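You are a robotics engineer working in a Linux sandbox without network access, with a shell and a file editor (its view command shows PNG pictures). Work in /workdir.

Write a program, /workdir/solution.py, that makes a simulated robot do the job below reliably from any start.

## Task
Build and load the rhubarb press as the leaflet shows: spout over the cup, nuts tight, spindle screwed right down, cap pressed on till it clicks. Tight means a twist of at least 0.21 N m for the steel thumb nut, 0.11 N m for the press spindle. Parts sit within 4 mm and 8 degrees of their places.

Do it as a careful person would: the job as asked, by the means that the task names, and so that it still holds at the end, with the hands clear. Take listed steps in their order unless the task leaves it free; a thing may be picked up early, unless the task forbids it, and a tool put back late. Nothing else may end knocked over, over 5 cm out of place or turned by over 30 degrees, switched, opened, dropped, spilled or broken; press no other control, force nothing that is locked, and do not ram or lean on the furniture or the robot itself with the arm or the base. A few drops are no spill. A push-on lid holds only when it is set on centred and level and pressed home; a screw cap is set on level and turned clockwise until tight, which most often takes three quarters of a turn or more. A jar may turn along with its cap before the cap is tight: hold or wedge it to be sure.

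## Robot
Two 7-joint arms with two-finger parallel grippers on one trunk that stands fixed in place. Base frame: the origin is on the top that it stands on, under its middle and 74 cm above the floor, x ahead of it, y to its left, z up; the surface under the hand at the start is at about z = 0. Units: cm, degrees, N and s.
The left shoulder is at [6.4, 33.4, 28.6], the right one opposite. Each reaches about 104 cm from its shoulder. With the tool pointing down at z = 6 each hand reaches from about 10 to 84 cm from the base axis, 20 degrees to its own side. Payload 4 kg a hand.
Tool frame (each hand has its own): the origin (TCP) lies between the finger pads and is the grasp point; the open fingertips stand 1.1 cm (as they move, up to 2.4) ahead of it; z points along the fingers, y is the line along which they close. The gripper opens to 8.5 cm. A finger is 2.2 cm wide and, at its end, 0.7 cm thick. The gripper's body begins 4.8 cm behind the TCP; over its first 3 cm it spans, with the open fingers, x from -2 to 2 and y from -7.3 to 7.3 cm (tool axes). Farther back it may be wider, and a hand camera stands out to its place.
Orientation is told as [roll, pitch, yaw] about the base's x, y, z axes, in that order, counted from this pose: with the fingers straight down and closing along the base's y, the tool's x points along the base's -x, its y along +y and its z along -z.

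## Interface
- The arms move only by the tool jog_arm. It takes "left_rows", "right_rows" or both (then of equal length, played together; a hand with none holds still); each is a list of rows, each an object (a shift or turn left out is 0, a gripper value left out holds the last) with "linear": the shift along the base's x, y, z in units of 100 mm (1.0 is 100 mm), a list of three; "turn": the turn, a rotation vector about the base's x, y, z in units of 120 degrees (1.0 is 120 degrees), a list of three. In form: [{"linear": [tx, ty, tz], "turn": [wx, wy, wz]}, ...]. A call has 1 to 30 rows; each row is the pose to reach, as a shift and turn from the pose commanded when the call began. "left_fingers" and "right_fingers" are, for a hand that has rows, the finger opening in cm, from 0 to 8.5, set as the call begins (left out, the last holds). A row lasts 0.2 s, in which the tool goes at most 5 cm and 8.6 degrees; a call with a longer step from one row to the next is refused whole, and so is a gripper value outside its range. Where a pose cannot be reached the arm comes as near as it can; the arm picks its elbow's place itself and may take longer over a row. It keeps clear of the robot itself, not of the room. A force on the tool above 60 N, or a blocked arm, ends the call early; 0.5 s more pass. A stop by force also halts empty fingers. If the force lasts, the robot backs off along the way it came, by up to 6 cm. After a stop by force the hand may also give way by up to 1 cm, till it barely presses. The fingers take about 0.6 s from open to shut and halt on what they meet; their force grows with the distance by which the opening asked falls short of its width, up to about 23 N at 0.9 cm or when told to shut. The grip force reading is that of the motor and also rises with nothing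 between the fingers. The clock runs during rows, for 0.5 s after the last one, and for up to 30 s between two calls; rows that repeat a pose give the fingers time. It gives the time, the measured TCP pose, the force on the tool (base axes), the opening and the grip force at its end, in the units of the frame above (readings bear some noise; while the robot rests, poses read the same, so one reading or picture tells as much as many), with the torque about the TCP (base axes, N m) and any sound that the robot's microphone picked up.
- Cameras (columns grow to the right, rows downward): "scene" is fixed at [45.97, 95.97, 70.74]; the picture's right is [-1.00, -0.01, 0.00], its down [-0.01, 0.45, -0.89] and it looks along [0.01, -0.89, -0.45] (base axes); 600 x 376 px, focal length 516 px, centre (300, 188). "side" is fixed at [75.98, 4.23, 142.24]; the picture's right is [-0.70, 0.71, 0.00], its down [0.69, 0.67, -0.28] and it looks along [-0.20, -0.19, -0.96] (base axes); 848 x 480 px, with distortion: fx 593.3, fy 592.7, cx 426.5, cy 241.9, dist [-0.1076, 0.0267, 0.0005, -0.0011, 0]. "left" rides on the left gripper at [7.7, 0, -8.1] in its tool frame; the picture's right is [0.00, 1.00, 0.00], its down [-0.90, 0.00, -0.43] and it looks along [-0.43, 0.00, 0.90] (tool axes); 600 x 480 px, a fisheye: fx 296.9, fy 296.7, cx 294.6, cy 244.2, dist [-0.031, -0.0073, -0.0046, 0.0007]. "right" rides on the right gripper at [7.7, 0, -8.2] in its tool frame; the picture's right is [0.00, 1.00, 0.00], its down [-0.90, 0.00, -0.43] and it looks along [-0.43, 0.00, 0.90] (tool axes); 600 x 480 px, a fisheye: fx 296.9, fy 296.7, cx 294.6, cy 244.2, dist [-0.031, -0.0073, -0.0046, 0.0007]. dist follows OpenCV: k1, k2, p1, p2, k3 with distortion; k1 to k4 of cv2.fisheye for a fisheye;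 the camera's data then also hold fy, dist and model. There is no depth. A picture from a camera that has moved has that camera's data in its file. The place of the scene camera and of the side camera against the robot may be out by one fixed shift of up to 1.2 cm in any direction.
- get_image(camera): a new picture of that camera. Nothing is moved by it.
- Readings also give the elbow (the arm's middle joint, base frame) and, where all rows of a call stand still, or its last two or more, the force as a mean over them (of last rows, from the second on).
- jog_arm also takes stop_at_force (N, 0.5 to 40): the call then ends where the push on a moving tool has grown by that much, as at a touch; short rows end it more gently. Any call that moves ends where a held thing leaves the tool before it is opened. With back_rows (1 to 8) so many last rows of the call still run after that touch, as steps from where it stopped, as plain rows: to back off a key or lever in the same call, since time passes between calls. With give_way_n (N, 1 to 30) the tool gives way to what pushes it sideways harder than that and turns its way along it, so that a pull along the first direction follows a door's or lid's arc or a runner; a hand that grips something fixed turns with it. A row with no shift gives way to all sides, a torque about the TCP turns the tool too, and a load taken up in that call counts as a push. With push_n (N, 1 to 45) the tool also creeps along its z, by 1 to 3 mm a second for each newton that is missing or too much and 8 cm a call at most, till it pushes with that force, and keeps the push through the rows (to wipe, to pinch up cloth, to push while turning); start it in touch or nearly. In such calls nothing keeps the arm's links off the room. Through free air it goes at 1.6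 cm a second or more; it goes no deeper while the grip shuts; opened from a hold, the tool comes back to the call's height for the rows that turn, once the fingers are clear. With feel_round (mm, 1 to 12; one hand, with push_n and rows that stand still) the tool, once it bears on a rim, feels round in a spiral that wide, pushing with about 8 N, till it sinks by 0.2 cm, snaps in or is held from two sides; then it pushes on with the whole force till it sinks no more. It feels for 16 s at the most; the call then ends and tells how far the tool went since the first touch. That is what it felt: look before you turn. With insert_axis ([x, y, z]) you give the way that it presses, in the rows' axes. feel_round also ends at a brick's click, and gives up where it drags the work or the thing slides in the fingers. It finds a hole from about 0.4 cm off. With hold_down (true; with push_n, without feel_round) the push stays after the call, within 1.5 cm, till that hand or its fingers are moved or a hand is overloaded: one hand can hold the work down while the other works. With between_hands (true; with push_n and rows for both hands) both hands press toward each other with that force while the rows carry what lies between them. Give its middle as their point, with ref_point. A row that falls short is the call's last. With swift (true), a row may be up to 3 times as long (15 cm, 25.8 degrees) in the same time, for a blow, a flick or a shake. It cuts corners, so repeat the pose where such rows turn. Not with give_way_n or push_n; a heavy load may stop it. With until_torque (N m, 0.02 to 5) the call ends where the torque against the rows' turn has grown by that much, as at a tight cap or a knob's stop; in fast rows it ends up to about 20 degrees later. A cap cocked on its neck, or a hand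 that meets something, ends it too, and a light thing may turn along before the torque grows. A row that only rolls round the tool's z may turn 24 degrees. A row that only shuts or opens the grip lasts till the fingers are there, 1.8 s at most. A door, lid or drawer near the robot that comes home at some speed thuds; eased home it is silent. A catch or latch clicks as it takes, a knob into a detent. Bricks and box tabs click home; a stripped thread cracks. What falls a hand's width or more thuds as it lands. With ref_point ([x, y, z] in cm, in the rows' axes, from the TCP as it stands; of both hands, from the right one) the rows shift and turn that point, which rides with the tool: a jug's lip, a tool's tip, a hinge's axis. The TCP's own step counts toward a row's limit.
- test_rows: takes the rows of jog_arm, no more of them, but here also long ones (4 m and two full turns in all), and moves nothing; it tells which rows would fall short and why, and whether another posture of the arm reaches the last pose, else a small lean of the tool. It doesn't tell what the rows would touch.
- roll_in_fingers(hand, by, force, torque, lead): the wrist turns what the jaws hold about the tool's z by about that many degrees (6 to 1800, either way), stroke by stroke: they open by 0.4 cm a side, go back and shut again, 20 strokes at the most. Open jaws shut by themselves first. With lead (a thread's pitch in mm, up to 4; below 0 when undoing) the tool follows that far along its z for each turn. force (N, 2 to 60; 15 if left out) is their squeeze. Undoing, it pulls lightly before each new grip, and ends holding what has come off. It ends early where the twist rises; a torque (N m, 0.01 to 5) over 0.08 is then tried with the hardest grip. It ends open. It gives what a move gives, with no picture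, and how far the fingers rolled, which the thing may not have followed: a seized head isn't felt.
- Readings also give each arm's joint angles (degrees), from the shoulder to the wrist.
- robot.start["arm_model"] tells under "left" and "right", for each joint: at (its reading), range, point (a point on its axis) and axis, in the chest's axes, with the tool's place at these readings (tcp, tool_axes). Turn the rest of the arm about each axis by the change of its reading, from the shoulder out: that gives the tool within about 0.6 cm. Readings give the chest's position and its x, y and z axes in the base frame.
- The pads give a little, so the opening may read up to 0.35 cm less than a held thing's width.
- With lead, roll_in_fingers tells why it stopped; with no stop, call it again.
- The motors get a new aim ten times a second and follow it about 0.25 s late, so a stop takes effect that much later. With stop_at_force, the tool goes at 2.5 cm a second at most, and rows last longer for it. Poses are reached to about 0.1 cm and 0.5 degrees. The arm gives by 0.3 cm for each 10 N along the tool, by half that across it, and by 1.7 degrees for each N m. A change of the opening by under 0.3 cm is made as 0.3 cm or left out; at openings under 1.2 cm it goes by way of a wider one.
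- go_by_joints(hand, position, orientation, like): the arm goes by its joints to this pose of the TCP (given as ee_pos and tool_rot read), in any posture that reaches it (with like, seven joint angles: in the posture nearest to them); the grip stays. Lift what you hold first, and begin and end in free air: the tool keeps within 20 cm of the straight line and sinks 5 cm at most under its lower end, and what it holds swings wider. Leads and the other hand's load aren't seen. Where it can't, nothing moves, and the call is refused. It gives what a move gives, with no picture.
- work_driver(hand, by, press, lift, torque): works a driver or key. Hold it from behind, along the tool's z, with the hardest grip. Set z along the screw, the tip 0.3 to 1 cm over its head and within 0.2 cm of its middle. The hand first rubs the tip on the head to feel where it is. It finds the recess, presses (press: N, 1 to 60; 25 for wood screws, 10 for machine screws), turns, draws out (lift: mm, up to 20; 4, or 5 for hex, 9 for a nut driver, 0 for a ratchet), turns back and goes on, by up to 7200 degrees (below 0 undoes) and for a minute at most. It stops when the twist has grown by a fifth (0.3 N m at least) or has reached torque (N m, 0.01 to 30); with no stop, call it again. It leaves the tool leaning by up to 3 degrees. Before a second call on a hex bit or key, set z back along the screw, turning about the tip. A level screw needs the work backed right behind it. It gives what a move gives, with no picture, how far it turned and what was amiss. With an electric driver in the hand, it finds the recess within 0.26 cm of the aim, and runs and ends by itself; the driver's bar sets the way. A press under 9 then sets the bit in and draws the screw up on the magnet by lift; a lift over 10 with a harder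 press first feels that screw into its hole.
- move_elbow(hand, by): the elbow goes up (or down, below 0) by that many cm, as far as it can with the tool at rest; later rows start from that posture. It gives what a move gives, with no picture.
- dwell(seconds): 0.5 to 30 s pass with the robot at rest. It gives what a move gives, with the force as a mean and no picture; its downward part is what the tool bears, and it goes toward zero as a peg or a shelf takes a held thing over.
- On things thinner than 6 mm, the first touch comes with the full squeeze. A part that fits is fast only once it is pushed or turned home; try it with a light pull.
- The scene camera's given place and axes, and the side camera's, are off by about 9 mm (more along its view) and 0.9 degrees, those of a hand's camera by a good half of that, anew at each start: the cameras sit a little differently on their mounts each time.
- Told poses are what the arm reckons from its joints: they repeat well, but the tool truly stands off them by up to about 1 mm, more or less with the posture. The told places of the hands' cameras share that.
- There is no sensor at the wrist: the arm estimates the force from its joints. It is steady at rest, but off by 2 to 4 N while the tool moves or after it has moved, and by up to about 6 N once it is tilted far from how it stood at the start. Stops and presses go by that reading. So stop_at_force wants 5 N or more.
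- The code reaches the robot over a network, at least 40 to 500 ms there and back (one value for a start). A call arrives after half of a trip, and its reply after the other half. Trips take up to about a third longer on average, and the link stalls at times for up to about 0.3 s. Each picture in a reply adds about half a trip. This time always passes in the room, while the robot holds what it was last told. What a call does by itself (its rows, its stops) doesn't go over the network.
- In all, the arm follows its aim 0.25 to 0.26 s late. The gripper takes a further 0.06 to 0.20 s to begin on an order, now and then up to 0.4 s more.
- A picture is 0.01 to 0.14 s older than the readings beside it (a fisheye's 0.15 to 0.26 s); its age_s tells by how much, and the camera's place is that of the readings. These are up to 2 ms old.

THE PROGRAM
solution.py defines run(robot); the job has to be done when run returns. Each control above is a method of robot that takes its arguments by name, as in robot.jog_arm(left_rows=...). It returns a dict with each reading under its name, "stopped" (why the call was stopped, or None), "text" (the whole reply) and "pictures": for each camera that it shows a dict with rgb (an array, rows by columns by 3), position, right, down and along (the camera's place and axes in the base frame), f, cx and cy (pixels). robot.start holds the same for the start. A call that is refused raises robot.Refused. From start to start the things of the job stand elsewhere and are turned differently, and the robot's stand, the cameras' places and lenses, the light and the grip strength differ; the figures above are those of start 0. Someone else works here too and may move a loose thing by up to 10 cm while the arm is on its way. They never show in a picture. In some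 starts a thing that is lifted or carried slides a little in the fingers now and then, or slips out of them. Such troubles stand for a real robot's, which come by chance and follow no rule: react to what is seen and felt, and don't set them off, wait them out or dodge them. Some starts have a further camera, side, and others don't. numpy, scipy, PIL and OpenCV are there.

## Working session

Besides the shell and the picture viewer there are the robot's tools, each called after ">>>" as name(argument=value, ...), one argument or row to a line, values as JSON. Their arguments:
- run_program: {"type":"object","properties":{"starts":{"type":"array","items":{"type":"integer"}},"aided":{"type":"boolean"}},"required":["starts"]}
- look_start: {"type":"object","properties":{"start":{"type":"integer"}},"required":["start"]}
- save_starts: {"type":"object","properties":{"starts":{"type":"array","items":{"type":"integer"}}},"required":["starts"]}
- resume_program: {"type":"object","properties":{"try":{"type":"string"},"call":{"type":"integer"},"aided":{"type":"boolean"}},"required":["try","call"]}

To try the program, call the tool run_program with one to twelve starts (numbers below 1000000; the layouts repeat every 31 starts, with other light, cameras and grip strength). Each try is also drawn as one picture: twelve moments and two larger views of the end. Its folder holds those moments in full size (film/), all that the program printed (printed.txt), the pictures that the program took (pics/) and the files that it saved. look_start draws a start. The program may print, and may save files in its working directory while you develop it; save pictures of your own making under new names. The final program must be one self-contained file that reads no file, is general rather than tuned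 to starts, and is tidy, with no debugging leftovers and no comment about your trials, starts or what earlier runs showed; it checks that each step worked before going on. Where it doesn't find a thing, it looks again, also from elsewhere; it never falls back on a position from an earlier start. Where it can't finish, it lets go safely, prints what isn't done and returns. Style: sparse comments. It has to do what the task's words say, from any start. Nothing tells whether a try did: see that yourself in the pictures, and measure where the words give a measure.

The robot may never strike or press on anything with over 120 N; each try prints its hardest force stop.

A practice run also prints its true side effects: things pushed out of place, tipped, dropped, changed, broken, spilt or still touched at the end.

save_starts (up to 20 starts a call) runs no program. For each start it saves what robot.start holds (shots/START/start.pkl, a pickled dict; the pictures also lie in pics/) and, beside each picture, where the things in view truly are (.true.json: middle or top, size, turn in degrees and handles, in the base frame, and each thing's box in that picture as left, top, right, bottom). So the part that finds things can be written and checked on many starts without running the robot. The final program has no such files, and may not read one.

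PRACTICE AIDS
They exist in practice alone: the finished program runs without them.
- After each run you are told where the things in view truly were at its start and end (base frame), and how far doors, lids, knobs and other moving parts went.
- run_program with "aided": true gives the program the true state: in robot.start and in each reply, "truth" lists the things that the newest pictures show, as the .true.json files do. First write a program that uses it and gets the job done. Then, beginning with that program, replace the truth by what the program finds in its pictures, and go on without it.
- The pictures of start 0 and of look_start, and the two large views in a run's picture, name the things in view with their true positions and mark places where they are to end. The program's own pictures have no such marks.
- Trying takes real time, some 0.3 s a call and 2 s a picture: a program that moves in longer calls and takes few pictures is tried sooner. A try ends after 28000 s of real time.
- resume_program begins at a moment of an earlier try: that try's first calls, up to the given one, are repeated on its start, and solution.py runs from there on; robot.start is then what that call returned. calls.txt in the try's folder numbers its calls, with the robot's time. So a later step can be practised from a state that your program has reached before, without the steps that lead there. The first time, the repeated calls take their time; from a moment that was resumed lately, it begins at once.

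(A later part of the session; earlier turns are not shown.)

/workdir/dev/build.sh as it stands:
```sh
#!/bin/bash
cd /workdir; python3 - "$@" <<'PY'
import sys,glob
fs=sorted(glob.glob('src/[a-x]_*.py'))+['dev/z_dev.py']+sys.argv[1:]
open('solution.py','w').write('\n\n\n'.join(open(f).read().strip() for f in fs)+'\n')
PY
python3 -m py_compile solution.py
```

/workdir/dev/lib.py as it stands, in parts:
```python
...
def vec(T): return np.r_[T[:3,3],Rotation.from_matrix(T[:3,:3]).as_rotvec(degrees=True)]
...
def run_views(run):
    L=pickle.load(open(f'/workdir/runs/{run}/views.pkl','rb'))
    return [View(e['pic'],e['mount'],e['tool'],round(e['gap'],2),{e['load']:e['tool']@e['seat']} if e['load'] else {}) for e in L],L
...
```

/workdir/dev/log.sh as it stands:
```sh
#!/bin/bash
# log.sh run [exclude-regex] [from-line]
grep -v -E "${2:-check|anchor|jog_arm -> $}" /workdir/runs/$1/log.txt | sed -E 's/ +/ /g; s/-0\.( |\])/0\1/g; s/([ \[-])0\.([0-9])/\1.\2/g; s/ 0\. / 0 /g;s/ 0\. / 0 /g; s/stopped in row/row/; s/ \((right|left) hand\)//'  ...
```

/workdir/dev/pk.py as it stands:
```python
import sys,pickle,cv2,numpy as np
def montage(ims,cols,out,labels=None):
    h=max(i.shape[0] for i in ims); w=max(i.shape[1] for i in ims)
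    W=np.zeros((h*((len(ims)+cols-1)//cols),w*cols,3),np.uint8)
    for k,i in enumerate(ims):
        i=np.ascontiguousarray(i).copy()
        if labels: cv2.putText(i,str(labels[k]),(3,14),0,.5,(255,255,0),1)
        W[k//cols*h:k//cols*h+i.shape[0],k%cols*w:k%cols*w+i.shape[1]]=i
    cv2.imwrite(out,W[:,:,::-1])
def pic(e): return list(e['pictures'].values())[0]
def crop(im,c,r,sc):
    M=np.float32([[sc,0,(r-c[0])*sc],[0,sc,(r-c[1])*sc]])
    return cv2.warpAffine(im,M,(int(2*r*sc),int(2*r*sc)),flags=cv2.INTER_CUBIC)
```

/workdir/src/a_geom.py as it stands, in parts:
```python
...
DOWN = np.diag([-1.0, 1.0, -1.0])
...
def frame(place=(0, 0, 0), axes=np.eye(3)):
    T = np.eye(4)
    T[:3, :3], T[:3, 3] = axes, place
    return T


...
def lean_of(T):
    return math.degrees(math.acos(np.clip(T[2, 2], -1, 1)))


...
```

```bash
cd /workdir && cat src/l_job.py; cat dev/go.sh; cat dev/brief.sh; ls dev
```

```text
# ---------------------------------------------------------------- the press

def on_base(x, y, z, turns=ROUND, top=20.5, **options):
    return Place(flat(x, y, z), turns, rise=max(top - z - options.get("drop", 0), 4), **options)


# In the leaflet's order; nuts, spindle and cap are placed where their threads or snap begin.
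PLACES = {
    "cup": on_base(0, CUP_Y, 1.0),
    "strainer": on_base(0, CUP_Y, 2.8, near=2.4, host="cup"),
    "pan": on_base(0, 0, BED_Z, [0], near=2.0),
    "basket": on_base(0, 0, FLOOR_Z, HOLDS["basket"].turns, near=3.0),
    "bag1": on_base(0, 0, FLOOR_Z, QUARTERS, drop=6.0),
    "disc": on_base(0, 0, FLOOR_Z + 1.8, drop=4.3),
    "bag2": on_base(0, 0, FLOOR_Z + 2.7, QUARTERS, drop=3.3),
    "plate": on_base(0, 0, FLOOR_Z + 4.5, near=2.2, host="basket"),
    "beam": on_base(0, 0, SHOULDER_Z, [0, 180], near=3.3, plumb=32),
    "nut1": on_base(POST_X, 0, STUD_Z, near=1.0, plumb=0, roll=110),
    "nut2": on_base(-POST_X, 0, STUD_Z, near=1.0, plumb=0, roll=110),
    "spindle": on_base(0, 0, BEAM_Z - 3.1, top=21.5, near=4.0, host="beam", rings=2),
    "handle": on_base(0, 0, BEAM_Z + 1.4, QUARTERS, top=24.5, near=3.0, plumb=20, roll=30, host="beam", keyed=True),
    "cap": on_base(0, 0, BEAM_Z + 2.85, top=24.5, near=1.6, plumb=20, host="beam"),
}

# How far a part screws down, its lead in mm, and the twist to give it.
THREADS = {"nut": (0.75, 1.25, 0.3), "spindle": (1.0, 1.75, 0.18)}

TRIES = 10


class Job(Mover):
    """The steps of the leaflet."""

    def come_down(self, name, height, gap, roll=0):
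        """Hovers upright over a built part; gives the tool pose that has the fingertips at a height over its foot."""
        world, hand = self.world, self.hand
        pose, rise = world.poses[name], max(24.5 - world.poses[name][2, 3] - height, 5)
        tools = np.array([tool_frame(pose[:3, 3] + UP * (height + tip_lead(gap)), yaw) for yaw in ROUND])
        balls = hand_balls(gap)
        room = np.min([world.clearance(carry(tools, balls[:, :3]) + UP * dz, balls[:, 3], [name]) for dz in range(0, 12, 2)], 0)
        hand.fingers(gap)
        i = hand.visit([raised(tool, rise) for tool in tools], np.where(room > 0.05, 30 * np.maximum(1 - room, 0), np.inf), roll)
        if i is None:
            raise Trouble(f"the hand does not get over the {name}")
        relative = inv(world.poses["base"]) @ tools[i]
        tool = self.see_base(hand.look()) @ relative
        hand.shift(raised(tool, rise))
        return tool

    def inspect(self, name):
        """Whether a look from above finds a part on the press; notes where it lies."""
        hand, pose = self.hand, self.world.poses[name]
        ways = [(tool_frame((0, 0, 0), yaw, pitch), z) for yaw in ROUND for pitch in (0, 15) for z in (33, 37)]
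        tools = [shifted(T, np.r_[pose[:2, 3], z] - (T @ hand.camera @ hand.mount)[:3, 3]) for T, z in ways]
        if hand.visit(tools, np.array([z for _, z in ways])) is None:
            raise Trouble(f"no view of the {name} is to be had")
        return self.seen_from_above(name, hand.look())

    def seen_from_above(self, name, view):
        self.see_base(view)
        world, kind, pose = self.world, kind_of(name), self.world.poses[name]
        starts = [shifted(pose, (*d, 0)) for d in ((0, 0), (0.6, 0), (-0.6, 0), (0, 0.6), (0, -0.6))]
        seen, fit = max((fit_resting(world, name, start, [view], (5, 3, 2, 1.5)) for start in starts), key=lambda f: f[1].support)
        tone, patch = LOOKS[kind][1][0]
        share = 1 if kind == "spindle" else tone_share(world, [view], name, apply(seen, patch), tone)
        note("inspect", name, fit.support, share, (inv(world.poses["base"]) @ seen)[:2, 3], wrap(yaw_of(seen) - yaw_of(pose)), dev=(view, fit))
        if fit.support < 0.3 or share < 0.15:
            return False
        world.poses[name] = seen
        return True

    def place_of(self, name):
        """A part's place, given how the parts before it have come to lie."""
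        place, back = copy.copy(PLACES[name]), inv(self.world.poses["base"])
        if place.host:
            place.rest = flat(*(back @ self.world.poses[place.host])[:2, 3], place.rest[2, 3])
        if place.keyed:
            place.turns = yaw_of(back @ self.world.poses["spindle"]) + np.array(QUARTERS)
        return place

    def misfit(self, name):
        """The shift and the turn that would put a part right."""
        pose, goals = self.world.poses[name], self.place_of(name).poses(self.world)
        turn = min((wrap(yaw_of(goal) - yaw_of(pose)) for goal in goals), key=abs)
        return (self.world.poses["base"] @ PLACES[name].rest - pose)[:3, 3] * [1, 1, 0], turn if len(goals) <= 4 else 0.0

    def fits(self, name):
        shift, turn = self.misfit(name)
        return np.linalg.norm(shift) < 0.27 and abs(turn) < 5

    def nudge(self, name):
        """Drags what lies in the basket to its middle with the shut fingertips."""
        world, hand = self.world, self.hand
        (shift, turn), pose = self.misfit(name), world.poses[name]
        tool = self.come_down(name, SHAPES[kind_of(name)].cloud[:, 2].max(), 0.0, 30)
        if hand.slide(raised(tool, 0.5), stop_at_force=10):
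            raise Trouble(f"the fingers met something on the way down to the {name}")
        hand.slide(raised(tool, -0.4), 0.1, stop_at_force=5)
        hand.slide(frame(hand.aim[:3, 3] + shift, rot("z", turn) @ hand.aim[:3, :3]), 0.1, push_n=6, insert_axis=[0, 0, -1])
        hand.slide(raised(hand.aim, RIM_Z + 9 - hand.aim[2, 3]))
        world.poses[name] = frame(pose[:3, 3] + shift, rot("z", turn) @ pose[:3, :3])

    def start_nut(self, place):
        """Turns the held nut onto its stud till a light pull no longer lifts it."""
        hand, name = self.hand, self.hand.load
        pose = self.bring(place)
        if abs(self.lower(pose)) > 0.3:
            raise Trouble(f"the {name} does not meet its stud")
        hand.turn_about(pose[:3, 3], -80, 4)
        resting = hand.aim
        if not hand.slide(raised(resting, 0.8), 0.1, stop_at_force=7):
            raise Trouble(f"the thread of the {name} has not caught")
        hand.slide(resting, 0.1)
        self.release(raised(pose, -0.05), 5)

    def screw(self, name):
        """Screws a part down till it is tight, and a second try turns it no farther."""
        world, hand, kind = self.world, self.hand, kind_of(name)
        travel, lead, torque = THREADS[kind]
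        home = PLACES[name].rest[2, 3] - travel
        tool = self.come_down(name, HOLDS[kind].lowest + 0.1, HOLDS[kind].parting, 110)
        if hand.slide(tool, stop_at_force=9):
            raise Trouble(f"the fingers met something on the way down to the {name}")
        for _ in range(10):
            stopped = hand.order("roll_in_fingers", hand=hand.side, by=720, lead=lead, torque=torque) or ""
            hand.aim, rolled = hand.pose, hand.reply["fingers rolled"]
            if "nothing" in stopped:
                raise Trouble(f"the fingers find no {name} to turn")
            sunk = min(rolled / 3600 * lead, world.poses[name][2, 3] - home)
            world.poses[name], tool = raised(world.poses[name], -sunk), raised(tool, -sunk)
            note("rolled", rolled, stopped, world.poses[name][2, 3] - home, hand.pose[2, 3] - tool[2, 3], hand.joints[6])
            hand.slide(frame(tool[:3, 3], hand.aim[:3, :3]))
            if "torque asked" in stopped and rolled < 45:
                break
        else:
            raise Trouble(f"the {name} does not get tight")
        hand.slide(raised(hand.aim, HOVER))
        if self.measure(name)[2, 3] > home + 0.25:
            raise Trouble(f"the {name} is not right down")

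    def measure(self, name):
        """The pose of a part on top of the press, from close views that slant in from three sides."""
        hand, views, yaws = self.hand, [], []
        top = apply(self.world.poses[name], UP * SHAPES[kind_of(name)].cloud[:, 2].max()) - UP
        hand.fingers(8.5)
        for _ in range(3):
            ways = [(yaw, pitch, far) for yaw in ROUND for pitch in (-10, 0) for far in (15, 18) if all(abs(wrap(yaw - y)) >= 60 for y in yaws)]
            i = hand.visit([hand.looking(top, *way) for way in ways], np.array([pitch + 4 * far for _, pitch, far in ways]))
            if i is not None:
                yaws.append(ways[i][0])
                views.append(hand.look())
        if len(views) < 2:
            raise Trouble(f"no close views of the {name} are to be had")
        return self.seen_close(name, views)

    def seen_close(self, name, views):
        world, fits = self.world, []
        pose, shape = world.poses[name], SHAPES["square" if name == "spindle" else kind_of(name)]
        for dz, turn in itertools.product((-0.4, 0, 0.4, 0.8), range(0, 90, 15) if name == "spindle" else [0]):
            start = pose @ flat(0, 0, dz, turn)
            sights = [Sight(view, shape, lambda x, view=view, i=i, start=start: inv(view.pose) @ shifted(start @ twist(x), x[6 + 3 * i:9 + 3 * i]),
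                            functools.partial(world.hidden, skip=[name])) for i, view in enumerate(views)]
            fit = Fit(sights, [0.2, 0.2, 0.5, 0, 0, 0.15 * (name in ("spindle", "handle"))] + [0.04] * 3 * len(views), (6, 4, 3, 2, 1.5))
            fits.append((fit.support, start @ twist(fit.x), fit))
        support, seen, fit = max(fits, key=lambda f: f[0])
        note("measure", name, support, (inv(world.poses["base"]) @ seen)[:3, 3], yaw_of(inv(world.poses["base"]) @ seen), dev=(views[0], fit))
        if support < 0.3:
            self.give_up_for_lost(name)
        world.poses[name] = seen
        return seen

    def press_cap(self, place):
        """Sets the held cap on the pin and pushes till it clicks."""
        hand = self.hand
        pose = self.bring(place)
        hand.sounds = ""
        self.settle(pose, place)
        for force in (16, 22, 32):
            hand.press(force)
            if "snap" in hand.sounds or "click" in hand.sounds:
                return self.release(raised(pose, -0.15), 5)
        raise Trouble("the cap does not click")

    def put_on(self, name):
        hand, place = self.hand, self.place_of(name)
        if hand.load is None and name not in self.world.poses:
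            self.search(name, self.world.poses["base"][:3, 3])
        if hand.load is None or hand is not self.main or hand.fumbles >= 2:
            self.fetch(name, place)
        {"nut": self.start_nut, "cap": self.press_cap}.get(kind_of(name), self.set_down)(place)
        self.world.built.append(name)

    def give_up_for_lost(self, name):
        self.world.built.remove(name)
        self.astray[name] = self.world.poses.pop(name)
        raise Trouble(f"the {name} is not on the press")

    def finish(self, name):
        """Does what is left to do for a part that is on the press, and checks it."""
        world, kind = self.world, kind_of(name)
        if kind in THREADS:
            return self.screw(name)
        if kind in ("handle", "cap"):
            if self.measure(name)[2, 3] > PLACES[name].rest[2, 3] + 0.25 or not self.fits(name):
                world.built.remove(name)
                raise Trouble(f"the {name} does not sit right")
            return
        for nudges_left in range(3, -1, -1):
            if not self.inspect(name):
                self.give_up_for_lost(name)
            if self.fits(name):
                return
            if not PLACES[name].drop:
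                world.built.remove(name)
                raise Trouble(f"the {name} does not sit right")
            if nudges_left:
                self.nudge(name)
        print(f"the {name} lies a little off the basket's middle")

    def recover(self):
        """Gets the hand clear after some trouble, and looks for whatever has gone astray."""
        world, hand = self.world, self.hand
        if hand.holding():
            hand.fumbles += 1
        elif hand.load is not None:
            self.astray[hand.load], hand.load = hand.pose @ hand.seat, None
        if hand.aim[2, 3] < 27:
            hand.slide(raised(hand.aim, 4), 0.5, stop_at_force=12)
        for name, pose in sorted(self.astray.items(), key=lambda item: item[0] != "base"):
            if name != "base" and apart(pose, self.place_of(name).poses(world)[0]) < 5:
                world.poses[name] = raised(self.place_of(name).poses(world)[0], -PLACES[name].drop)
                if self.inspect(name):
                    world.built.append(name)
                else:
                    del world.poses[name]
            if name not in world.built:
                self.search(name, pose[:3, 3])
            del self.astray[name]

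    def fit(self, name):
        """One step of the leaflet, tried anew where it goes wrong."""
        for attempt in range(TRIES):
            try:
                if attempt:
                    self.recover()
                if name not in self.world.built:
                    self.put_on(name)
                elif kind_of(name) in THREADS:
                    self.measure(name)
                return self.finish(name)
            except (Trouble, self.robot.Refused) as trouble:
                print(f"{name}: {trouble}")
                note("TROUBLE", name, trouble)
        raise Trouble(f"the {name} could not be fitted")

    def withdraw(self):
        """Puts down whatever is still held and takes the hand away."""
        hand = self.hand
        if hand.holding():
            self.put_aside()
        hand.load = None
        hand.park()


def run(robot):
    job, left = Job(robot), list(PLACES)
    try:
        job.survey()
        while left:
            job.fit(left[0])
            left.pop(0)
    except (Trouble, robot.Refused) as trouble:
        print(trouble)
    try:
        job.withdraw()
    except (Trouble, robot.Refused) as trouble:
        print(trouble)
    print("not done: " + ", ".join(left) if left else "the press is built and loaded")
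#!/bin/bash
# go.sh [run call [redo]]
cd /workdir; if [ -n "$1" ]; then echo "RESUME=('$1',$2); REDO='$3'" > /tmp/res.py; else echo > /tmp/res.py; fi
dev/build.sh dev/full.py /tmp/res.py
#!/bin/bash
for r in /workdir/runs/$1*; do r=$(basename $r); echo "== $r"; /workdir/dev/log.sh $r 'check|anchor|jog_arm -> $|#[0-9]+ load|#[0-9]+ seat|lowered|gripped|: force$|MARK|\] ways|inspect|roll_in|calibrated|measure |rolled|wanted|heard: snap' 1 ${2:-170} | awk '{k=$0; sub(/^[^ ]* /,"",k); if (!(k in s)) print; s[k]=1}'; done
base0.py
brief.sh
build.sh
ct.npy
dry.py
dryall.sh
ex1.py
ex_base.py
ex_survey.py
fs.py
full.py
go.sh
held.py
lib.py
log.sh
m.py
meas.py
mont.py
mount0.npy
mount1.npy
near.py
pk.py
replay.py
sp.py
sub.py
surv.py
t1.py
tr.py
why.py
z_dev.py
```

```bash
cd /workdir && cat dev/full.py dev/z_dev.py dev/build.sh dev/log.sh dev/dry.py dev/dryall.sh dev/tr.py dev/sub.py dev/why.py; cat dev/lib.py
```

```text
@guarded
def run(robot):
    job=begin(robot,RESUME); left=[n for n in PLACES if n not in job.world.built or n==REDO]
    try:
        if not RESUME: job.survey(); mark('survey')
        while left:
            job.fit(left[0]); mark(left.pop(0))
    except (Trouble, robot.Refused) as t: print(t); note('GAVE UP',t)
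    job.withdraw()
    print("not done: " + ", ".join(left) if left else "the press is built and loaded")
import pickle, traceback, time, sys, os
np.set_printoptions(precision=2, suppress=True, linewidth=200)
DEV = dict(calls=0, n=0, job=None, log=[], truth={}, t0=time.time())
RESUME = REDO = None
KIND={'press base':'base','juice cup':'cup','juice strainer':'strainer','juice pan':'pan','press basket':'basket','rhubarb pulp bag':'bag','drain disc':'disc','press plate':'plate','press beam':'beam','press handle':'handle','steel thumb nut':'nut','press spindle':'spindle','spindle cap':'cap'}
def fmt(a):
    if isinstance(a,(float,np.floating)): return f'{a:.2f}'
    if isinstance(a,np.ndarray) and a.ndim==0: return fmt(a.item())
    if isinstance(a,np.ndarray) and a.shape==(6,): return str(np.r_[a[:3],np.degrees(a[3:])])
    return str(a)
def note(*a, dev=None):
    tag=''
    if dev is not None:
        view,fit=dev; s=fit.sights[0]; DEV['n']+=1; tag=f"#{DEV['n']}"
        im=(255*(view.rgb/255)**.7).astype(np.uint8); im=cv2.resize(im,None,fx=2,fy=2,interpolation=cv2.INTER_CUBIC)
        for s in fit.sights:
          if s.view is view and len(s.points):
            for q,m,k in zip(s.pixels(fit.x)*2+.5,s.misses(fit.x),s.contrast):
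                cv2.circle(im,(int(round(q[0])),int(round(q[1]))),1,(0,255,255) if abs(m)<.7 and k>.02 else (255,255,0) if k>.02 else (255,0,255),-1)
        cv2.imwrite(f"fit{DEV['n']:03d}.jpg",im[:,:,::-1])
    with open('log.txt','a') as f: print(f"[{DEV['calls']}|p{len(DEV['log'])}]{tag}",*map(fmt,a),file=f)
def state(job):
    w=job.world
    d=dict(world={k:v for k,v in w.__dict__.items() if k not in('fixtures','parked')},parked={k:[s.pose for s in v.solids] for k,v in w.parked.items()},
      hands=[{k:v for k,v in h.__dict__.items() if k not in('robot','world','arm','reply','hold')} for h in job.hands],hand=job.hand.side,
      job={k:v for k,v in job.__dict__.items() if k not in('robot','world','hands','hand','main')},main=job.main.side)
    return copy.deepcopy(d)
def restore(job,d):
    job.world.__dict__.update(d['world']); job.__dict__.update(d['job'])
    job.world.parked={k:Shape([Solid(p,(6,6,6),0.0) for p in v]) for k,v in d['parked'].items()}
    for h,v in zip(job.hands,d['hands']): h.__dict__.update(v); h.arm.low[1]=-40
    job.main=[h for h in job.hands if h.side==d.get('main',d['hand'])][0]
    job.hand=[h for h in job.hands if h.side==d['hand']][0]
def mark(tag):
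    note('MARK',tag,round(time.time()-DEV['t0']),'s')
    d=state(DEV['job']); d['reply']=dict(DEV['job'].hand.reply); d['reply'].pop('pictures',None)
    if d['world']['gaps'] is not None: d['world']['gaps']=np.float16(d['world']['gaps'])
    pickle.dump(d,open(f"state{DEV['calls']}.pkl",'wb'))
class Proxy:
    def __init__(s,robot): s.robot=robot; s.start=robot.start; s.Refused=robot.Refused
    def __getattr__(s,name):
        def call(**k):
            DEV['calls']+=1
            r=getattr(s.robot,name)(**k)
            if name=='get_image':
                j=DEV['job']; h=j.hand
                if 'truth' in r: DEV['truth']=r['truth']
                DEV['log'].append(dict(pic={a:b for a,b in r['pictures'][k['camera']].items()},tool=h.pose,gap=h.gap,mount=h.mount,load=h.load,seat=h.seat,poses=dict(j.world.poses),built=list(j.world.built),truth=r.get('truth'),call=DEV['calls']))
            elif r.get('stopped') or name in('roll_in_fingers',) or 'push_n' in k or any(w in r['text'].lower() for w in('sound','heard','click','thud')):
                note(name,'->',' | '.join(l for l in r['text'].split('\n') if not l.startswith(('left_','right_','chest','clock','left j','right j'))).replace('; the commanded pose now lies on the row\'s line, as far along as the tool got','').replace('the force on the tool changed by as much as was asked','force'))
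            return r
        return call
def begin(robot,resume=None):
    p=Proxy(robot)
    if resume:
        run_,call=resume
        d=pickle.load(open(f'/workdir/runs/{run_}/state{call}.pkl','rb')); d['world']['gaps']=np.float32(d['world']['gaps'])
        p.start=pickle.load(open(f'/workdir/runs/{run_}/start.pkl','rb')); DEV['calls']=call
    pickle.dump(p.start,open('start.pkl','wb')); DEV['t0']=time.time()
    job=DEV['job']=Job(p)
    if resume: restore(job,d); job.hand.reply.update(d['reply'])
    return job
def guarded(f):
    def run(robot):
        try: f(robot)
        except Exception as e:
            tb=traceback.extract_tb(sys.exc_info()[2]); msg=f'EXC {e!r} '+' < '.join(f'{t.name}:{t.lineno}' for t in tb[::-1][:6]); print(msg); note(msg)
        pickle.dump(DEV['log'],open('views.pkl','wb'))
    return run

def truth(job,*kinds):
    job.hand.look(); B=inv(job.world.poses['base'])
    note('TRUTH',*[f"{KIND.get(t['name'])}{apply(B,t['centre'])} y{wrap(t['yaw']-yaw_of(inv(B))):.0f} t{t['tilt']}" for t in DEV['truth'] if KIND.get(t['name']) in kinds])
#!/bin/bash
cd /workdir; python3 - "$@" <<'PY'
import sys,glob
fs=sorted(glob.glob('src/[a-x]_*.py'))+['dev/z_dev.py']+sys.argv[1:]
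open('solution.py','w').write('\n\n\n'.join(open(f).read().strip() for f in fs)+'\n')
PY
python3 -m py_compile solution.py
#!/bin/bash
# log.sh run [exclude-regex] [from-line]
grep -v -E "${2:-check|anchor|jog_arm -> $}" /workdir/runs/$1/log.txt | sed -E 's/ +/ /g; s/-0\.( |\])/0\1/g; s/([ \[-])0\.([0-9])/\1.\2/g; s/ 0\. / 0 /g;s/ 0\. / 0 /g; s/stopped in row/row/; s/ \((right|left) hand\)//' | tail -n +${3:-1} | cut -c1-${4:-160}
exec(open('/workdir/dev/lib.py').read())
import warnings; warnings.filterwarnings("ignore")
LOG=[]
def note(*a,**k):
    if a[0] in('stage','TROUBLE'): LOG.append(' '.join(str(x) for x in a))
class Kin:
    class Refused(Exception): pass
    def __init__(s,k):
        s.start=pickle.load(open(f'/workdir/shots/{k}/start.pkl','rb')); s.r={a:b for a,b in s.start.items() if a.startswith(('left_','right_'))}; s.arms={h:Arm(s.start,h) for h in('left','right')}; s.job=None; s.n=0
    def put(s,h,q,T):
        s.n+=1
        s.r[h+'_joint angles']=list(q); s.r[h+'_ee_pos']=list(T[:3,3]); s.r[h+'_tool_rot']=list(Rotation.from_matrix(T[:3,:3]@DOWN).as_euler('xyz',degrees=True))
        return dict(s.r,stopped=None,text='heard: snap')
    def go_by_joints(s,hand,position,orientation,like): return s.put(hand,like,frame(position,Rotation.from_euler('xyz',orientation,degrees=True).as_matrix()@DOWN))
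    def jog_arm(s,**k):
        h='left' if 'left_rows' in k else 'right'; T0=reading_frame(s.r,h); q=np.array(s.r[h+'_joint angles'])
        for row in k[h+'_rows']:
            T=frame(T0[:3,3]+10*np.array(row.get('linear',[0,0,0])),Rotation.from_rotvec(120*np.array(row['turn']),degrees=True).as_matrix()@T0[:3,:3])
            q2,ok=s.arms[h].refine([q],T[None],rounds=15)
            if ok[0] and s.arms[h].slack(q2[0])>-.6: q=q2[0]; last=T
            else:
                last=s.arms[h].chain(q)[0][0]
                if T[2,3]<33: LOG.append(f'jog short {s.cur} z{T[2,3]:.0f} q{np.round(q2[0])}')
                break
        if h+'_fingers' in k: s.r[h+'_finger_gap']=k[h+'_fingers'] or s.width
        return s.put(h,q,last)
    def roll_in_fingers(s,**k): s.job.world.poses[s.cur][2,3]=PLACES[s.cur].rest[2,3]-THREADS[kind_of(s.cur)][0]; return dict(s.r,stopped='torque asked',text='',**{'fingers rolled':0})
Hand.look=lambda s:types.SimpleNamespace(pose=s.pose@s.camera,tool=s.pose)
import types,os
class Dry(Job):
    def review(s,*a): pass
    def take(s,name,hold,ways): s.robot.width=hold.width; return Job.take(s,name,hold,ways)
    def see_load(s,*a,**k): return True
    def see_base(s,*a): return s.world.poses['base']
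    def calibrate(s,*a): return True
    def lower(s,pose): s.hand.slide(raised(s.hand.aim,-s.height(pose))); return 0
    def start_nut(s,place): pose=s.bring(place); s.lower(pose); s.release(pose,5)
    def seen_from_above(s,name,view): return True
    def seen_close(s,name,views): return s.world.poses[name]
def latest(k):
    for d in sorted(glob.glob('/workdir/runs/0[3-9]*_start*')+glob.glob('/workdir/runs/1*_start*'),reverse=True):
        if int(d.split('start')[1])%31==k and os.path.exists(d+'/log.txt'):
            m=[l for l in open(d+'/log.txt') if 'MARK survey' in l]
            if m: return d,int(m[0][1:].split('|')[0])
def setup(k):
    d,c=latest(k); st=pickle.load(open(f'{d}/state{c}.pkl','rb')); r=Kin(k); r.start=pickle.load(open(d+'/start.pkl','rb')); r.arms={h:Arm(r.start,h) for h in('left','right')}
    job=r.job=Dry(r); W=job.world; W.__dict__.update(st['world']); W.gaps=np.float32(W.gaps)
    p=W.poses.get('spindle')
    if p is not None and lean_of(p)>45: W.poses['spindle']=flat(*apply(p,[0,0,4.7])[:2],0,heading(p[:3,2]))@LYING
    W.parked={k:Shape([Solid(p,(6,6,6),0.0) for p in v]) for k,v in st['parked'].items()}
    for h,v in zip(job.hands,st['hands']): h.__dict__.update(v); h.arm.low[1]=r.arms[h.side].low[1]=-40
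    job.hand=job.main=[h for h in job.hands if h.side==st['main']][0]
    r.r={a:b for a,b in st['reply'].items() if a.startswith(('left_','right_'))}; job.hand.reply.update(r.r)
    return job,r
def dry(k):
    LOG.clear(); t=time.time(); job,r=setup(k); W=job.world; B=W.poses['base']
    miss=[n for n in PLACES if n not in W.poses]
    globals()['TRIES']=2
    import io,contextlib
    with contextlib.redirect_stdout(io.StringIO()):
      for name in PLACES:
        r.cur=name
        if name in miss: continue
        n=len(LOG)
        try: job.fit(name)
        except Trouble: job.hand.load=None; W.poses[name]=PLACES[name].poses(W)[0]; W.built.append(name)
        LOG[n:]=[name+':'+l if l.startswith('stage') else l for l in LOG[n:]]
      try: job.withdraw()
      except Trouble as e: LOG.append(str(e))
    print(k,job.main.side[0],f'd{np.linalg.norm(job.main.arm.shoulder[:2]-B[:2,3]):.0f}',f'{time.time()-t:.0f}s',*miss,'|','; '.join(dict.fromkeys(l if 'stage' not in l else l.split()[2]+'>'+l.split()[1][0]+l.split()[3] for l in LOG)),flush=True)
if __name__=='__main__' and sys.argv[0].endswith('dry.py'):
    for k in sys.argv[1:]:
        if latest(int(k)): dry(int(k))
#!/bin/bash
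cd /workdir; export OMP_NUM_THREADS=1 OPENBLAS_NUM_THREADS=1; (python3 dev/dry.py $(seq 0 2 30) > /tmp/o1 2>&1 & python3 dev/dry.py $(seq 1 2 30) > /tmp/o2 2>&1; wait)
if grep -q Traceback /tmp/o1 /tmp/o2; then tail -qn 6 /tmp/o1 /tmp/o2; else sort -n /tmp/o1 /tmp/o2 | sed 's/TROUBLE //g; s/no hand can get hold of the [a-z0-9]*/NOHOLD/g' | cut -c1-300; fi
# tr.py run name from to : truth of a thing in pictures, and a montage
exec(open('/workdir/dev/lib.py').read())
run,name,a,b=sys.argv[1],sys.argv[2],int(sys.argv[3]),int(sys.argv[4]); V,L=run_views(run); last=None
for i in range(a-1,min(b,len(L))):
    s=[(t['centre'],t['tilt']) for t in L[i]['truth'] or () if KIND.get(t['name'])==name]
    if s!=last: print(i+1,s)
    last=s
if len(sys.argv)>5: montage([gam(V[int(i)-1].rgb) for i in sys.argv[5:]],3,'/workdir/pics/m1.png',sys.argv[5:])
import glob
def sub(f,a,b):
    f=glob.glob(f'/workdir/src/{f}_*.py')[0] if len(f)==1 else f
    s=open(f).read(); assert a in s,(f,a); open(f,'w').write(s.replace(a,b,1))
def subr(f,a,z,b):
    "replace from marker a up to (not including) marker z"
    f=glob.glob(f'/workdir/src/{f}_*.py')[0] if len(f)==1 else f
    s=open(f).read(); i=s.index(a); j=len(s) if z is None else s.index(z,i+1); open(f,'w').write(s[:i]+b+s[j:])
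exec(open('/workdir/dev/dry.py').read())
def upto(k,name):
    job,r=setup(k); W=job.world
    for n in PLACES:
        if n==name: break
        W.poses[n]=raised(PLACES[n].poses(W)[0],-PLACES[n].drop); W.built.append(n)
    r.cur=name; return job
def why(k,name):
    job=upto(k,name); W=job.world; pose=W.poses[name]; kind=kind_of(name); place=job.place_of(name)
    out=f'{k} {name} at {pose[:2,3]} y{yaw_of(pose):.0f} base {W.poses["base"][:2,3]}'
    for h in (job.main,*[h for h in job.hands if h is not job.main]):
        job.use(h)
        ly=lean_of(pose)>45; grips,pit=grips_for(kind,ly); poses=turned(pose,[0] if ly else HOLDS[kind][0])
        c=rate_grips(h,name,poses,grips,HOVER,HOLDS[kind][5])[1].min(0); o=rate_grips(h,name,place.poses(W),grips,place.rise,parting(kind))[1].min(0)
        out+=f'\n   {h.side} take {sorted(set(pit[np.isfinite(c)].tolist()))} place {sorted(set(pit[np.isfinite(o)].tolist()))}'
    job.use(job.main); print(out,'stages',len(list(job.stages(name,place))))
if sys.argv[0].endswith('a.py'):
  for k,n in [(4,'beam'),(5,'beam'),(8,'beam'),(11,'beam'),(15,'beam'),(18,'beam'),(4,'spindle'),(27,'spindle'),(4,'handle'),(24,'bag1'),(24,'plate'),(24,'nut1'),(24,'spindle')]: why(k,n)
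import sys,pickle,time,glob,json
sys.path.insert(0,'/workdir/dev')
from pk import *
for _f in sorted(glob.glob('/workdir/src/[a-x]_*.py')): exec(compile(open(_f).read(),_f,'exec'))
np.set_printoptions(precision=2,suppress=True,linewidth=170)

KIND={'press base':'base','juice cup':'cup','juice strainer':'strainer','juice pan':'pan','press basket':'basket','rhubarb pulp bag':'bag','drain disc':'disc','press plate':'plate','press beam':'beam','press handle':'handle','steel thumb nut':'nut','press spindle':'spindle','spindle cap':'cap','rhubarb press leaflet':'leaflet'}
def true_poses(things):
    out={}
    for t in things:
        k=KIND.get(t['name'])
        if k is None: continue
        c=np.array(t['centre']); R=rot('z',t['yaw'])
        if k=='base': T=frame(c+R@[0,3.5,-9.2],R)
        elif k=='pan': T=frame(c+R@[0,1.35,-1.1],R)
        elif k=='leaflet': T=frame(c+R@[0,-9.65,-13.3],R)
        elif k=='spindle':
            T=frame(c,R); T=T@flat(0,0,-3.85) if t['tilt']<20 else T
        else: T=frame(c-[0,0,t['size'][2]/2],R)
        if k in('bag','nut'): k+='2' if k+'1' in out else '1'
        out[k]=T
    return out
def start_truth(s):
    th={}
    for f in sorted(glob.glob(f'/workdir/shots/{s%31}/pics/*.true.json')):
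        for t in json.load(open(f))['things']: th[(t['name'],tuple(t['centre']))]=t
    return list(th.values())
def draw_fit(fit,size=400,maxn=8,out=None,pad=10):
    ims=[]
    for s in fit.sights[:maxn]:
        if len(s.points)<3: continue
        px=s.pixels(fit.x); c=(px.min(0)+px.max(0))/2; rr=(px.max(0)-px.min(0)).max()/2+pad; sc=size/2/rr
        im=crop((255*(s.view.rgb/255)**.7).astype(np.uint8),c,rr,sc); im=cv2.resize(im,(size,size))
        for q,m,k in zip((px-c+rr)*sc,s.misses(fit.x),s.contrast):
            cv2.circle(im,(int(round(q[0])),int(round(q[1]))),1,(0,255,255) if abs(m)<.7 and k>.02 else (255,255,0) if k>.02 else (255,0,255),-1)
        ims.append(im)
    if out: montage(ims,min(len(ims),1600//size),out)
    return ims
def survey(s,run=None):
    f=sorted(glob.glob(f'/workdir/runs/*_start{s}/survey.pkl'))[-1]
    L=pickle.load(open(f,'rb'))
    return [View(e['pic'],tool=e['tool'],gap=round(e['gap'],2)) for e in L],L
def gam(rgb): return (255*np.clip(rgb/255,0,1)**.7).astype(np.uint8)
def vec(T): return np.r_[T[:3,3],Rotation.from_matrix(T[:3,:3]).as_rotvec(degrees=True)]
def calibrated(s):
    V,L=survey(s); P=true_poses(start_truth(s)); W=World()
    st=pickle.load(open(f'/workdir/shots/{s%31}/start.pkl','rb')); side=L[0]['side']; cam=inv(reading_frame(st,side))@View(st['pictures'][side]).told
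    W.poses['base']=Chart(W,V[:1],P['base'][:2,3],22,.4).search('base')[0][1]
    M,W.poses['base']=calibrate(W,V,cam,np.eye(4))
    for v in V: v.pose=v.told@M
    return V,W,P
def note(*a): print(*a)
class FakeRobot:
    def __init__(s,k): s.start=pickle.load(open(f'/workdir/shots/{k%31}/start.pkl','rb'))
def run_views(run):
    L=pickle.load(open(f'/workdir/runs/{run}/views.pkl','rb'))
    return [View(e['pic'],e['mount'],e['tool'],round(e['gap'],2),{e['load']:e['tool']@e['seat']} if e['load'] else {}) for e in L],L
def world_of(e):
    W=World(); W.poses=dict(e['poses']); W.built=list(e['built']); return W
def zoom(v,p,r,size=400):
    c=v.project(p); rr=r*v.f[0]/np.linalg.norm(p-v.pose[:3,3]); return cv2.resize(crop(gam(v.rgb),c,rr,size/2/rr),(size,size)),(lambda P:(v.project(P)-c+rr)*size/2/rr)
def job_at(run,call):
    import types
    g=globals(); keep=g['note']; exec(open('/workdir/dev/z_dev.py').read(),g); g['note']=lambda *a,**k:print(*map(fmt,a))
    d=pickle.load(open(f'/workdir/runs/{run}/state{call}.pkl','rb')); d['world']['gaps']=np.float32(d['world']['gaps'])
    r=types.SimpleNamespace(start=pickle.load(open(f'/workdir/runs/{run}/start.pkl','rb')),Refused=KeyError)
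    job=Job(r); restore(job,d); job.hand.reply.update(d['reply']); return job
def height_map(W,out='/workdir/pics/m1.png'):
    h=(W.gaps<0).sum(2)*GRAIN; im=cv2.applyColorMap(np.uint8(np.clip(h*9,0,255)),cv2.COLORMAP_VIRIDIS); im=cv2.resize(im,None,fx=4,fy=4,interpolation=0)
    px=lambda p:np.int32((p-W.corner[:2])/GRAIN*4)
    for n,T in W.poses.items(): cv2.polylines(im,[px(footprint(n,T)[:,0])],True,(255,255,255))
    for p in ((6.4,33.4),(6.4,-33.4),(0,0)): cv2.circle(im,tuple(map(int,px(np.array(p)))),25,(0,0,255))
    if getattr(W,'walls',None) is not None:
        g=np.dstack(np.meshgrid(*[np.arange(len(im))/4*GRAIN]*2))+W.corner[:2]; im[(g@W.walls[:,:2].T+W.walls[:,2]).max(-1)>0]//=2
    cv2.imwrite(out,im[::-1]); return im[::-1,:,::-1]
```

```bash
cd /workdir && dev/brief.sh 035_start35 200 | head -70; ls runs/035_start35
```

```text
== 035_start35
[283|p66] go_by_joints -> stopped: the held thing left the tool; the commanded pose is now the measured one
[283|p66] TROUBLE nut2 the nut2 slipped out of the fingers
[284|p66] search nut2 0 False
[286|p67] search nut2 1 False
[290|p69] search nut2 3 False
[296|p72] search nut2 6 [-4.82 .07]
[302|p74] search nut2 2 [-.12 -.03]
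[302|p74] TROUBLE nut2 not where they were: nut2
[309|p76] search nut2 2 [ 0 -.03]
[315|p78] search nut2 2 [.07 .01]
[321|p80] search nut2 2 [-.06 0 ]
[327|p82] search nut2 2 [.04 .03]
[333|p84] search nut2 2 [ .02 -.02]
[339|p86] search nut2 2 [-.02 .01]
[343|p87] search nut2 1 [-.05 -.01]
[348|p88] jog_arm -> row 3: the held thing left the tool; the commanded pose is now the measured one
[351|p89] search nut2 1 [ 1.82 -1.58]
[369|p93] TROUBLE nut2 the nut2 does not meet its stud
[369|p93] GAVE UP the nut2 could not be fitted
[370|p93] go_by_joints -> stops so far: 1 | stopped: the arm was blocked; the commanded pose is now the measured one
[370|p93] EXC Trouble('stopped on the way: stopped: the arm was blocked; the commanded pose is now the measured one') swing:1064 < travel:1081 < <genexpr>:1513 < bring:1513 < set_down:1574 < put_aside
calls.txt
film
film.png
fit001.jpg
fit002.jpg
fit003.jpg
fit004.jpg
fit005.jpg
fit006.jpg
fit007.jpg
fit008.jpg
fit009.jpg
fit010.jpg
fit011.jpg
fit012.jpg
fit013.jpg
fit014.jpg
fit015.jpg
fit016.jpg
fit017.jpg
fit018.jpg
fit019.jpg
fit020.jpg
fit021.jpg
fit022.jpg
fit023.jpg
fit024.jpg
fit025.jpg
fit026.jpg
fit027.jpg
fit028.jpg
fit029.jpg
fit030.jpg
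fit031.jpg
fit032.jpg
fit033.jpg
fit034.jpg
fit035.jpg
fit036.jpg
fit037.jpg
fit038.jpg
fit039.jpg
fit040.jpg
fit041.jpg
fit042.jpg
fit043.jpg
fit044.jpg
fit045.jpg
fit046.jpg
fit047.jpg
fit048.jpg
fit049.jpg
fit050.jpg
fit051.jpg
fit052.jpg
fit053.jpg
fit054.jpg
fit055.jpg
fit056.jpg
fit057.jpg
fit058.jpg
fit059.jpg
fit060.jpg
fit061.jpg
fit062.jpg
fit063.jpg
fit064.jpg
fit065.jpg
fit066.jpg
log.txt
pics
printed.txt
solution.py
start.pkl
state118.pkl
state140.pkl
state162.pkl
state184.pkl
state206.pkl
state228.pkl
state26.pkl
state272.pkl
state49.pkl
state72.pkl
state96.pkl
views.pkl
```

```bash
cd /workdir && for d in runs/0[23]*_start*; do if grep -q "slipped\|left the tool" $d/log.txt 2>/dev/null; then echo "$d: $(grep -E 'left the tool' $d/log.txt | sed -E 's/; the commanded.*//; s/stopped( in)?:? ?//; s/the held thing left the tool/L/' | tr '\n' ';' | cut -c1-200) $(grep -oE 'the [a-z0-9]+ slipped' $d/log.txt | awk '{print $2}' | tr '\n' ' ')"; fi; done; ls -d runs/0[23]* | tr '\n' ' ' | sed 's/runs\///g'
```

```text
runs/023_start14: [400|p40] go_by_joints -> (left hand): L; spindle 
runs/030_start0: [350|p79] go_by_joints -> stops so far: 1, the hardest at 65 N | (right hand): L;[350|p79] TROUBLE spindle on the way: stopped (right hand): L; 
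runs/034_start56: [78|p22] go_by_joints -> (right hand): L;[214|p55] jog_arm -> row 3 (right hand): L;[225|p58] jog_arm -> row 3 (right hand): L; pan beam beam 
runs/034_start58: [246|p62] jog_arm -> row 3 (right hand): L; nut1 
runs/035_start35: [283|p66] go_by_joints -> (left hand): L;[348|p88] jog_arm -> row 3 (left hand): L; nut2 nut2 
runs/035_start58: [61|p19] jog_arm -> row 17 (right hand): L; strainer 
020_start14 021_start14 022_start14 023_start14 024_start14 025_start14 026_start14 027_start14 028_start14 029_start0 029_start24 029_start3 029_start4 030_start0 030_start24 030_start3 030_start4 031_start32 031_start33 031_start36 031_start37 031_start38 031_start39 031_start40 031_start41 031_start42 032_start40 032_start43 032_start44 032_start45 032_start46 032_start47 033_start38 033_start48 033_start49 033_start50 033_start51 033_start52 034_start38 034_start53 034_start54 034_start56 034_start57 034_start58 035_start35 035_start57 035_start58 035_start59 035_start60 035_start61 
```

```bash
cd /workdir && sed -n 275,292p runs/035_start35/calls.txt | cut -c1-220; grep -n "load nut2\|seat nut2\|gripped nut2" runs/035_start35/log.txt | cut -c1-150
```

```text
275 763.1 s go_by_joints
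276 765.7 s go_by_joints
277 766.3 s get_image
278 767.9 s go_by_joints
279 771.7 s jog_arm
280 773.9 s jog_arm
281 774.4 s get_image
282 776.3 s jog_arm
283 778.4 s go_by_joints
284 781.0 s jog_arm
285 784.0 s go_by_joints
286 784.5 s get_image
287 786.6 s go_by_joints
288 787.2 s get_image
289 788.7 s go_by_joints
290 789.3 s get_image
291 791.9 s go_by_joints
292 792.5 s get_image
149:[280|p65] gripped nut2 2.88 [ 0.  -1.1  0.1]
150:[281|p66]#61 seat nut2 0.64 [-0.06  0.05 -0.   -0.   -0.01  0.  ]
227:[346|p87] gripped nut2 2.76 [ 0.8 -0.1  0. ]
228:[347|p88]#62 seat nut2 0.43 [ 0.37  0.02  0.01  0.   -0.    0.  ]
238:[358|p90] gripped nut2 2.96 [-0.8 -1.5  0.2]
239:[359|p91]#63 seat nut2 0.36 [-0.03  0.   -0.   -0.   -0.    0.  ]
240:[363|p92]#64 load nut2 0.45 0.36 0.48 False
242:[366|p93]#66 load nut2 0.41 -0.00 0.49 False
```

```bash
cd /workdir && dev/brief.sh 035_start59 200 | head -20; dev/brief.sh 035_start58 200 | head -30; sed -n 1,200p runs/035_start58/log.txt | grep -n "" | sed -n 22,50p | cut -c1-150; python3 dev/dry.py 28 27 4
```

```text
== 035_start59
[196|p51] stage right beam 1.00 [ 59.92 -54.9 ] 72.91
[197|p51] TROUBLE beam no way leads to the beam
[198|p51] stage right beam 1.00 [ 59.92 -54.9 ] 72.96
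[207|p51] GAVE UP the beam could not be fitted
== 035_start58
[56|p18] TROUBLE strainer no way leads to the strainer's place
[61|p19] jog_arm -> row 17: the held thing left the tool; the commanded pose is now the measured one
[61|p19] TROUBLE strainer the strainer slipped out of the fingers
[62|p19] search strainer 0 False
[64|p20] search strainer 1 False
[68|p22] search strainer 3 False
[74|p25] search strainer 6 False
[74|p25] TROUBLE strainer the strainer is not to be found
[146|p61] GAVE UP the strainer could not be fitted
22:[51|p17] check beam 0.80 [-0.03 -0.03]
23:[51|p17] check cap 0.73 [-0.07 -0.  ]
24:[54|p17] gripped strainer 5.55 [-0.8  0.5  1. ]
25:[55|p18]#7 seat strainer 0.77 [ 0.01 -0.12 -0.04  0.04 -0.07  0.  ]
26:[56|p18] TROUBLE strainer no way leads to the strainer's place
27:[57|p18] TROUBLE strainer no way leads to the strainer's place
28:[60|p19]#8 load strainer 0.77 -0.06 0.79 False
29:[61|p19] jog_arm -> stopped in row 17 (right hand): the held thing left the tool; the commanded pose is now the measured one
30:[61|p19] TROUBLE strainer the strainer slipped out of the fingers
31:[62|p19] search strainer 0 False
32:[64|p20] search strainer 1 False
33:[68|p22] search strainer 3 False
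34:[74|p25] search strainer 6 False
35:[74|p25] TROUBLE strainer the strainer is not to be found
36:[74|p25] search strainer 0 False
37:[76|p26] search strainer 1 False
38:[80|p28] search strainer 3 False
39:[86|p31] search strainer 6 False
40:[86|p31] TROUBLE strainer the strainer is not to be found
41:[86|p31] search strainer 0 False
42:[88|p32] search strainer 1 False
43:[92|p34] search strainer 3 False
44:[98|p37] search strainer 6 False
45:[98|p37] TROUBLE strainer the strainer is not to be found
46:[98|p37] search strainer 0 False
47:[100|p38] search strainer 1 False
48:[104|p40] search strainer 3 False
49:[110|p43] search strainer 6 False
50:[110|p43] TROUBLE strainer the strainer is not to be found
28 r d36 12s | beam>r1.0; TROUBLE beam no way leads to the beam; nut2>r1.05
27 r d43 9s | spindle>r3.85; handle>l0.7
4 l d41 8s | cap>l0.9
```

```bash
cd /workdir && python3 dev/tr.py 035_start58 strainer 17 24 18 19 20 && python3 - <<'E'
exec(open('/workdir/dev/lib.py').read())
V,L=run_views('035_start58')
for i in (17,18,19): print(L[i]['gap'], vec(L[i]['tool']), lean_of(L[i]['tool']@frame(axes=DOWN)))
E
```

```text
17 [([30.3, 0.6, 1.3], 0)]
18 [([30.3, 0.5, 1.3], 1)]
19 [([30.8, 1.5, 8.3], 1)]
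20 [([30.2, 0.4, 18.1], 42)]
21 [([30.2, 0.5, 22.1], 42)]
23 [([30.1, 0.6, 32.1], 42)]
5.55 [  30.27    0.49    3.13  -23.64 -178.34   -0.02] 0.10000000000019954
5.55 [  30.84    1.53   10.07  -23.79 -178.32   -0.02] 0.10000000000019954
0.27 [  33.8    -0.04   21.53  -59.6  -144.32  -13.2 ] 25.200185449988016
```

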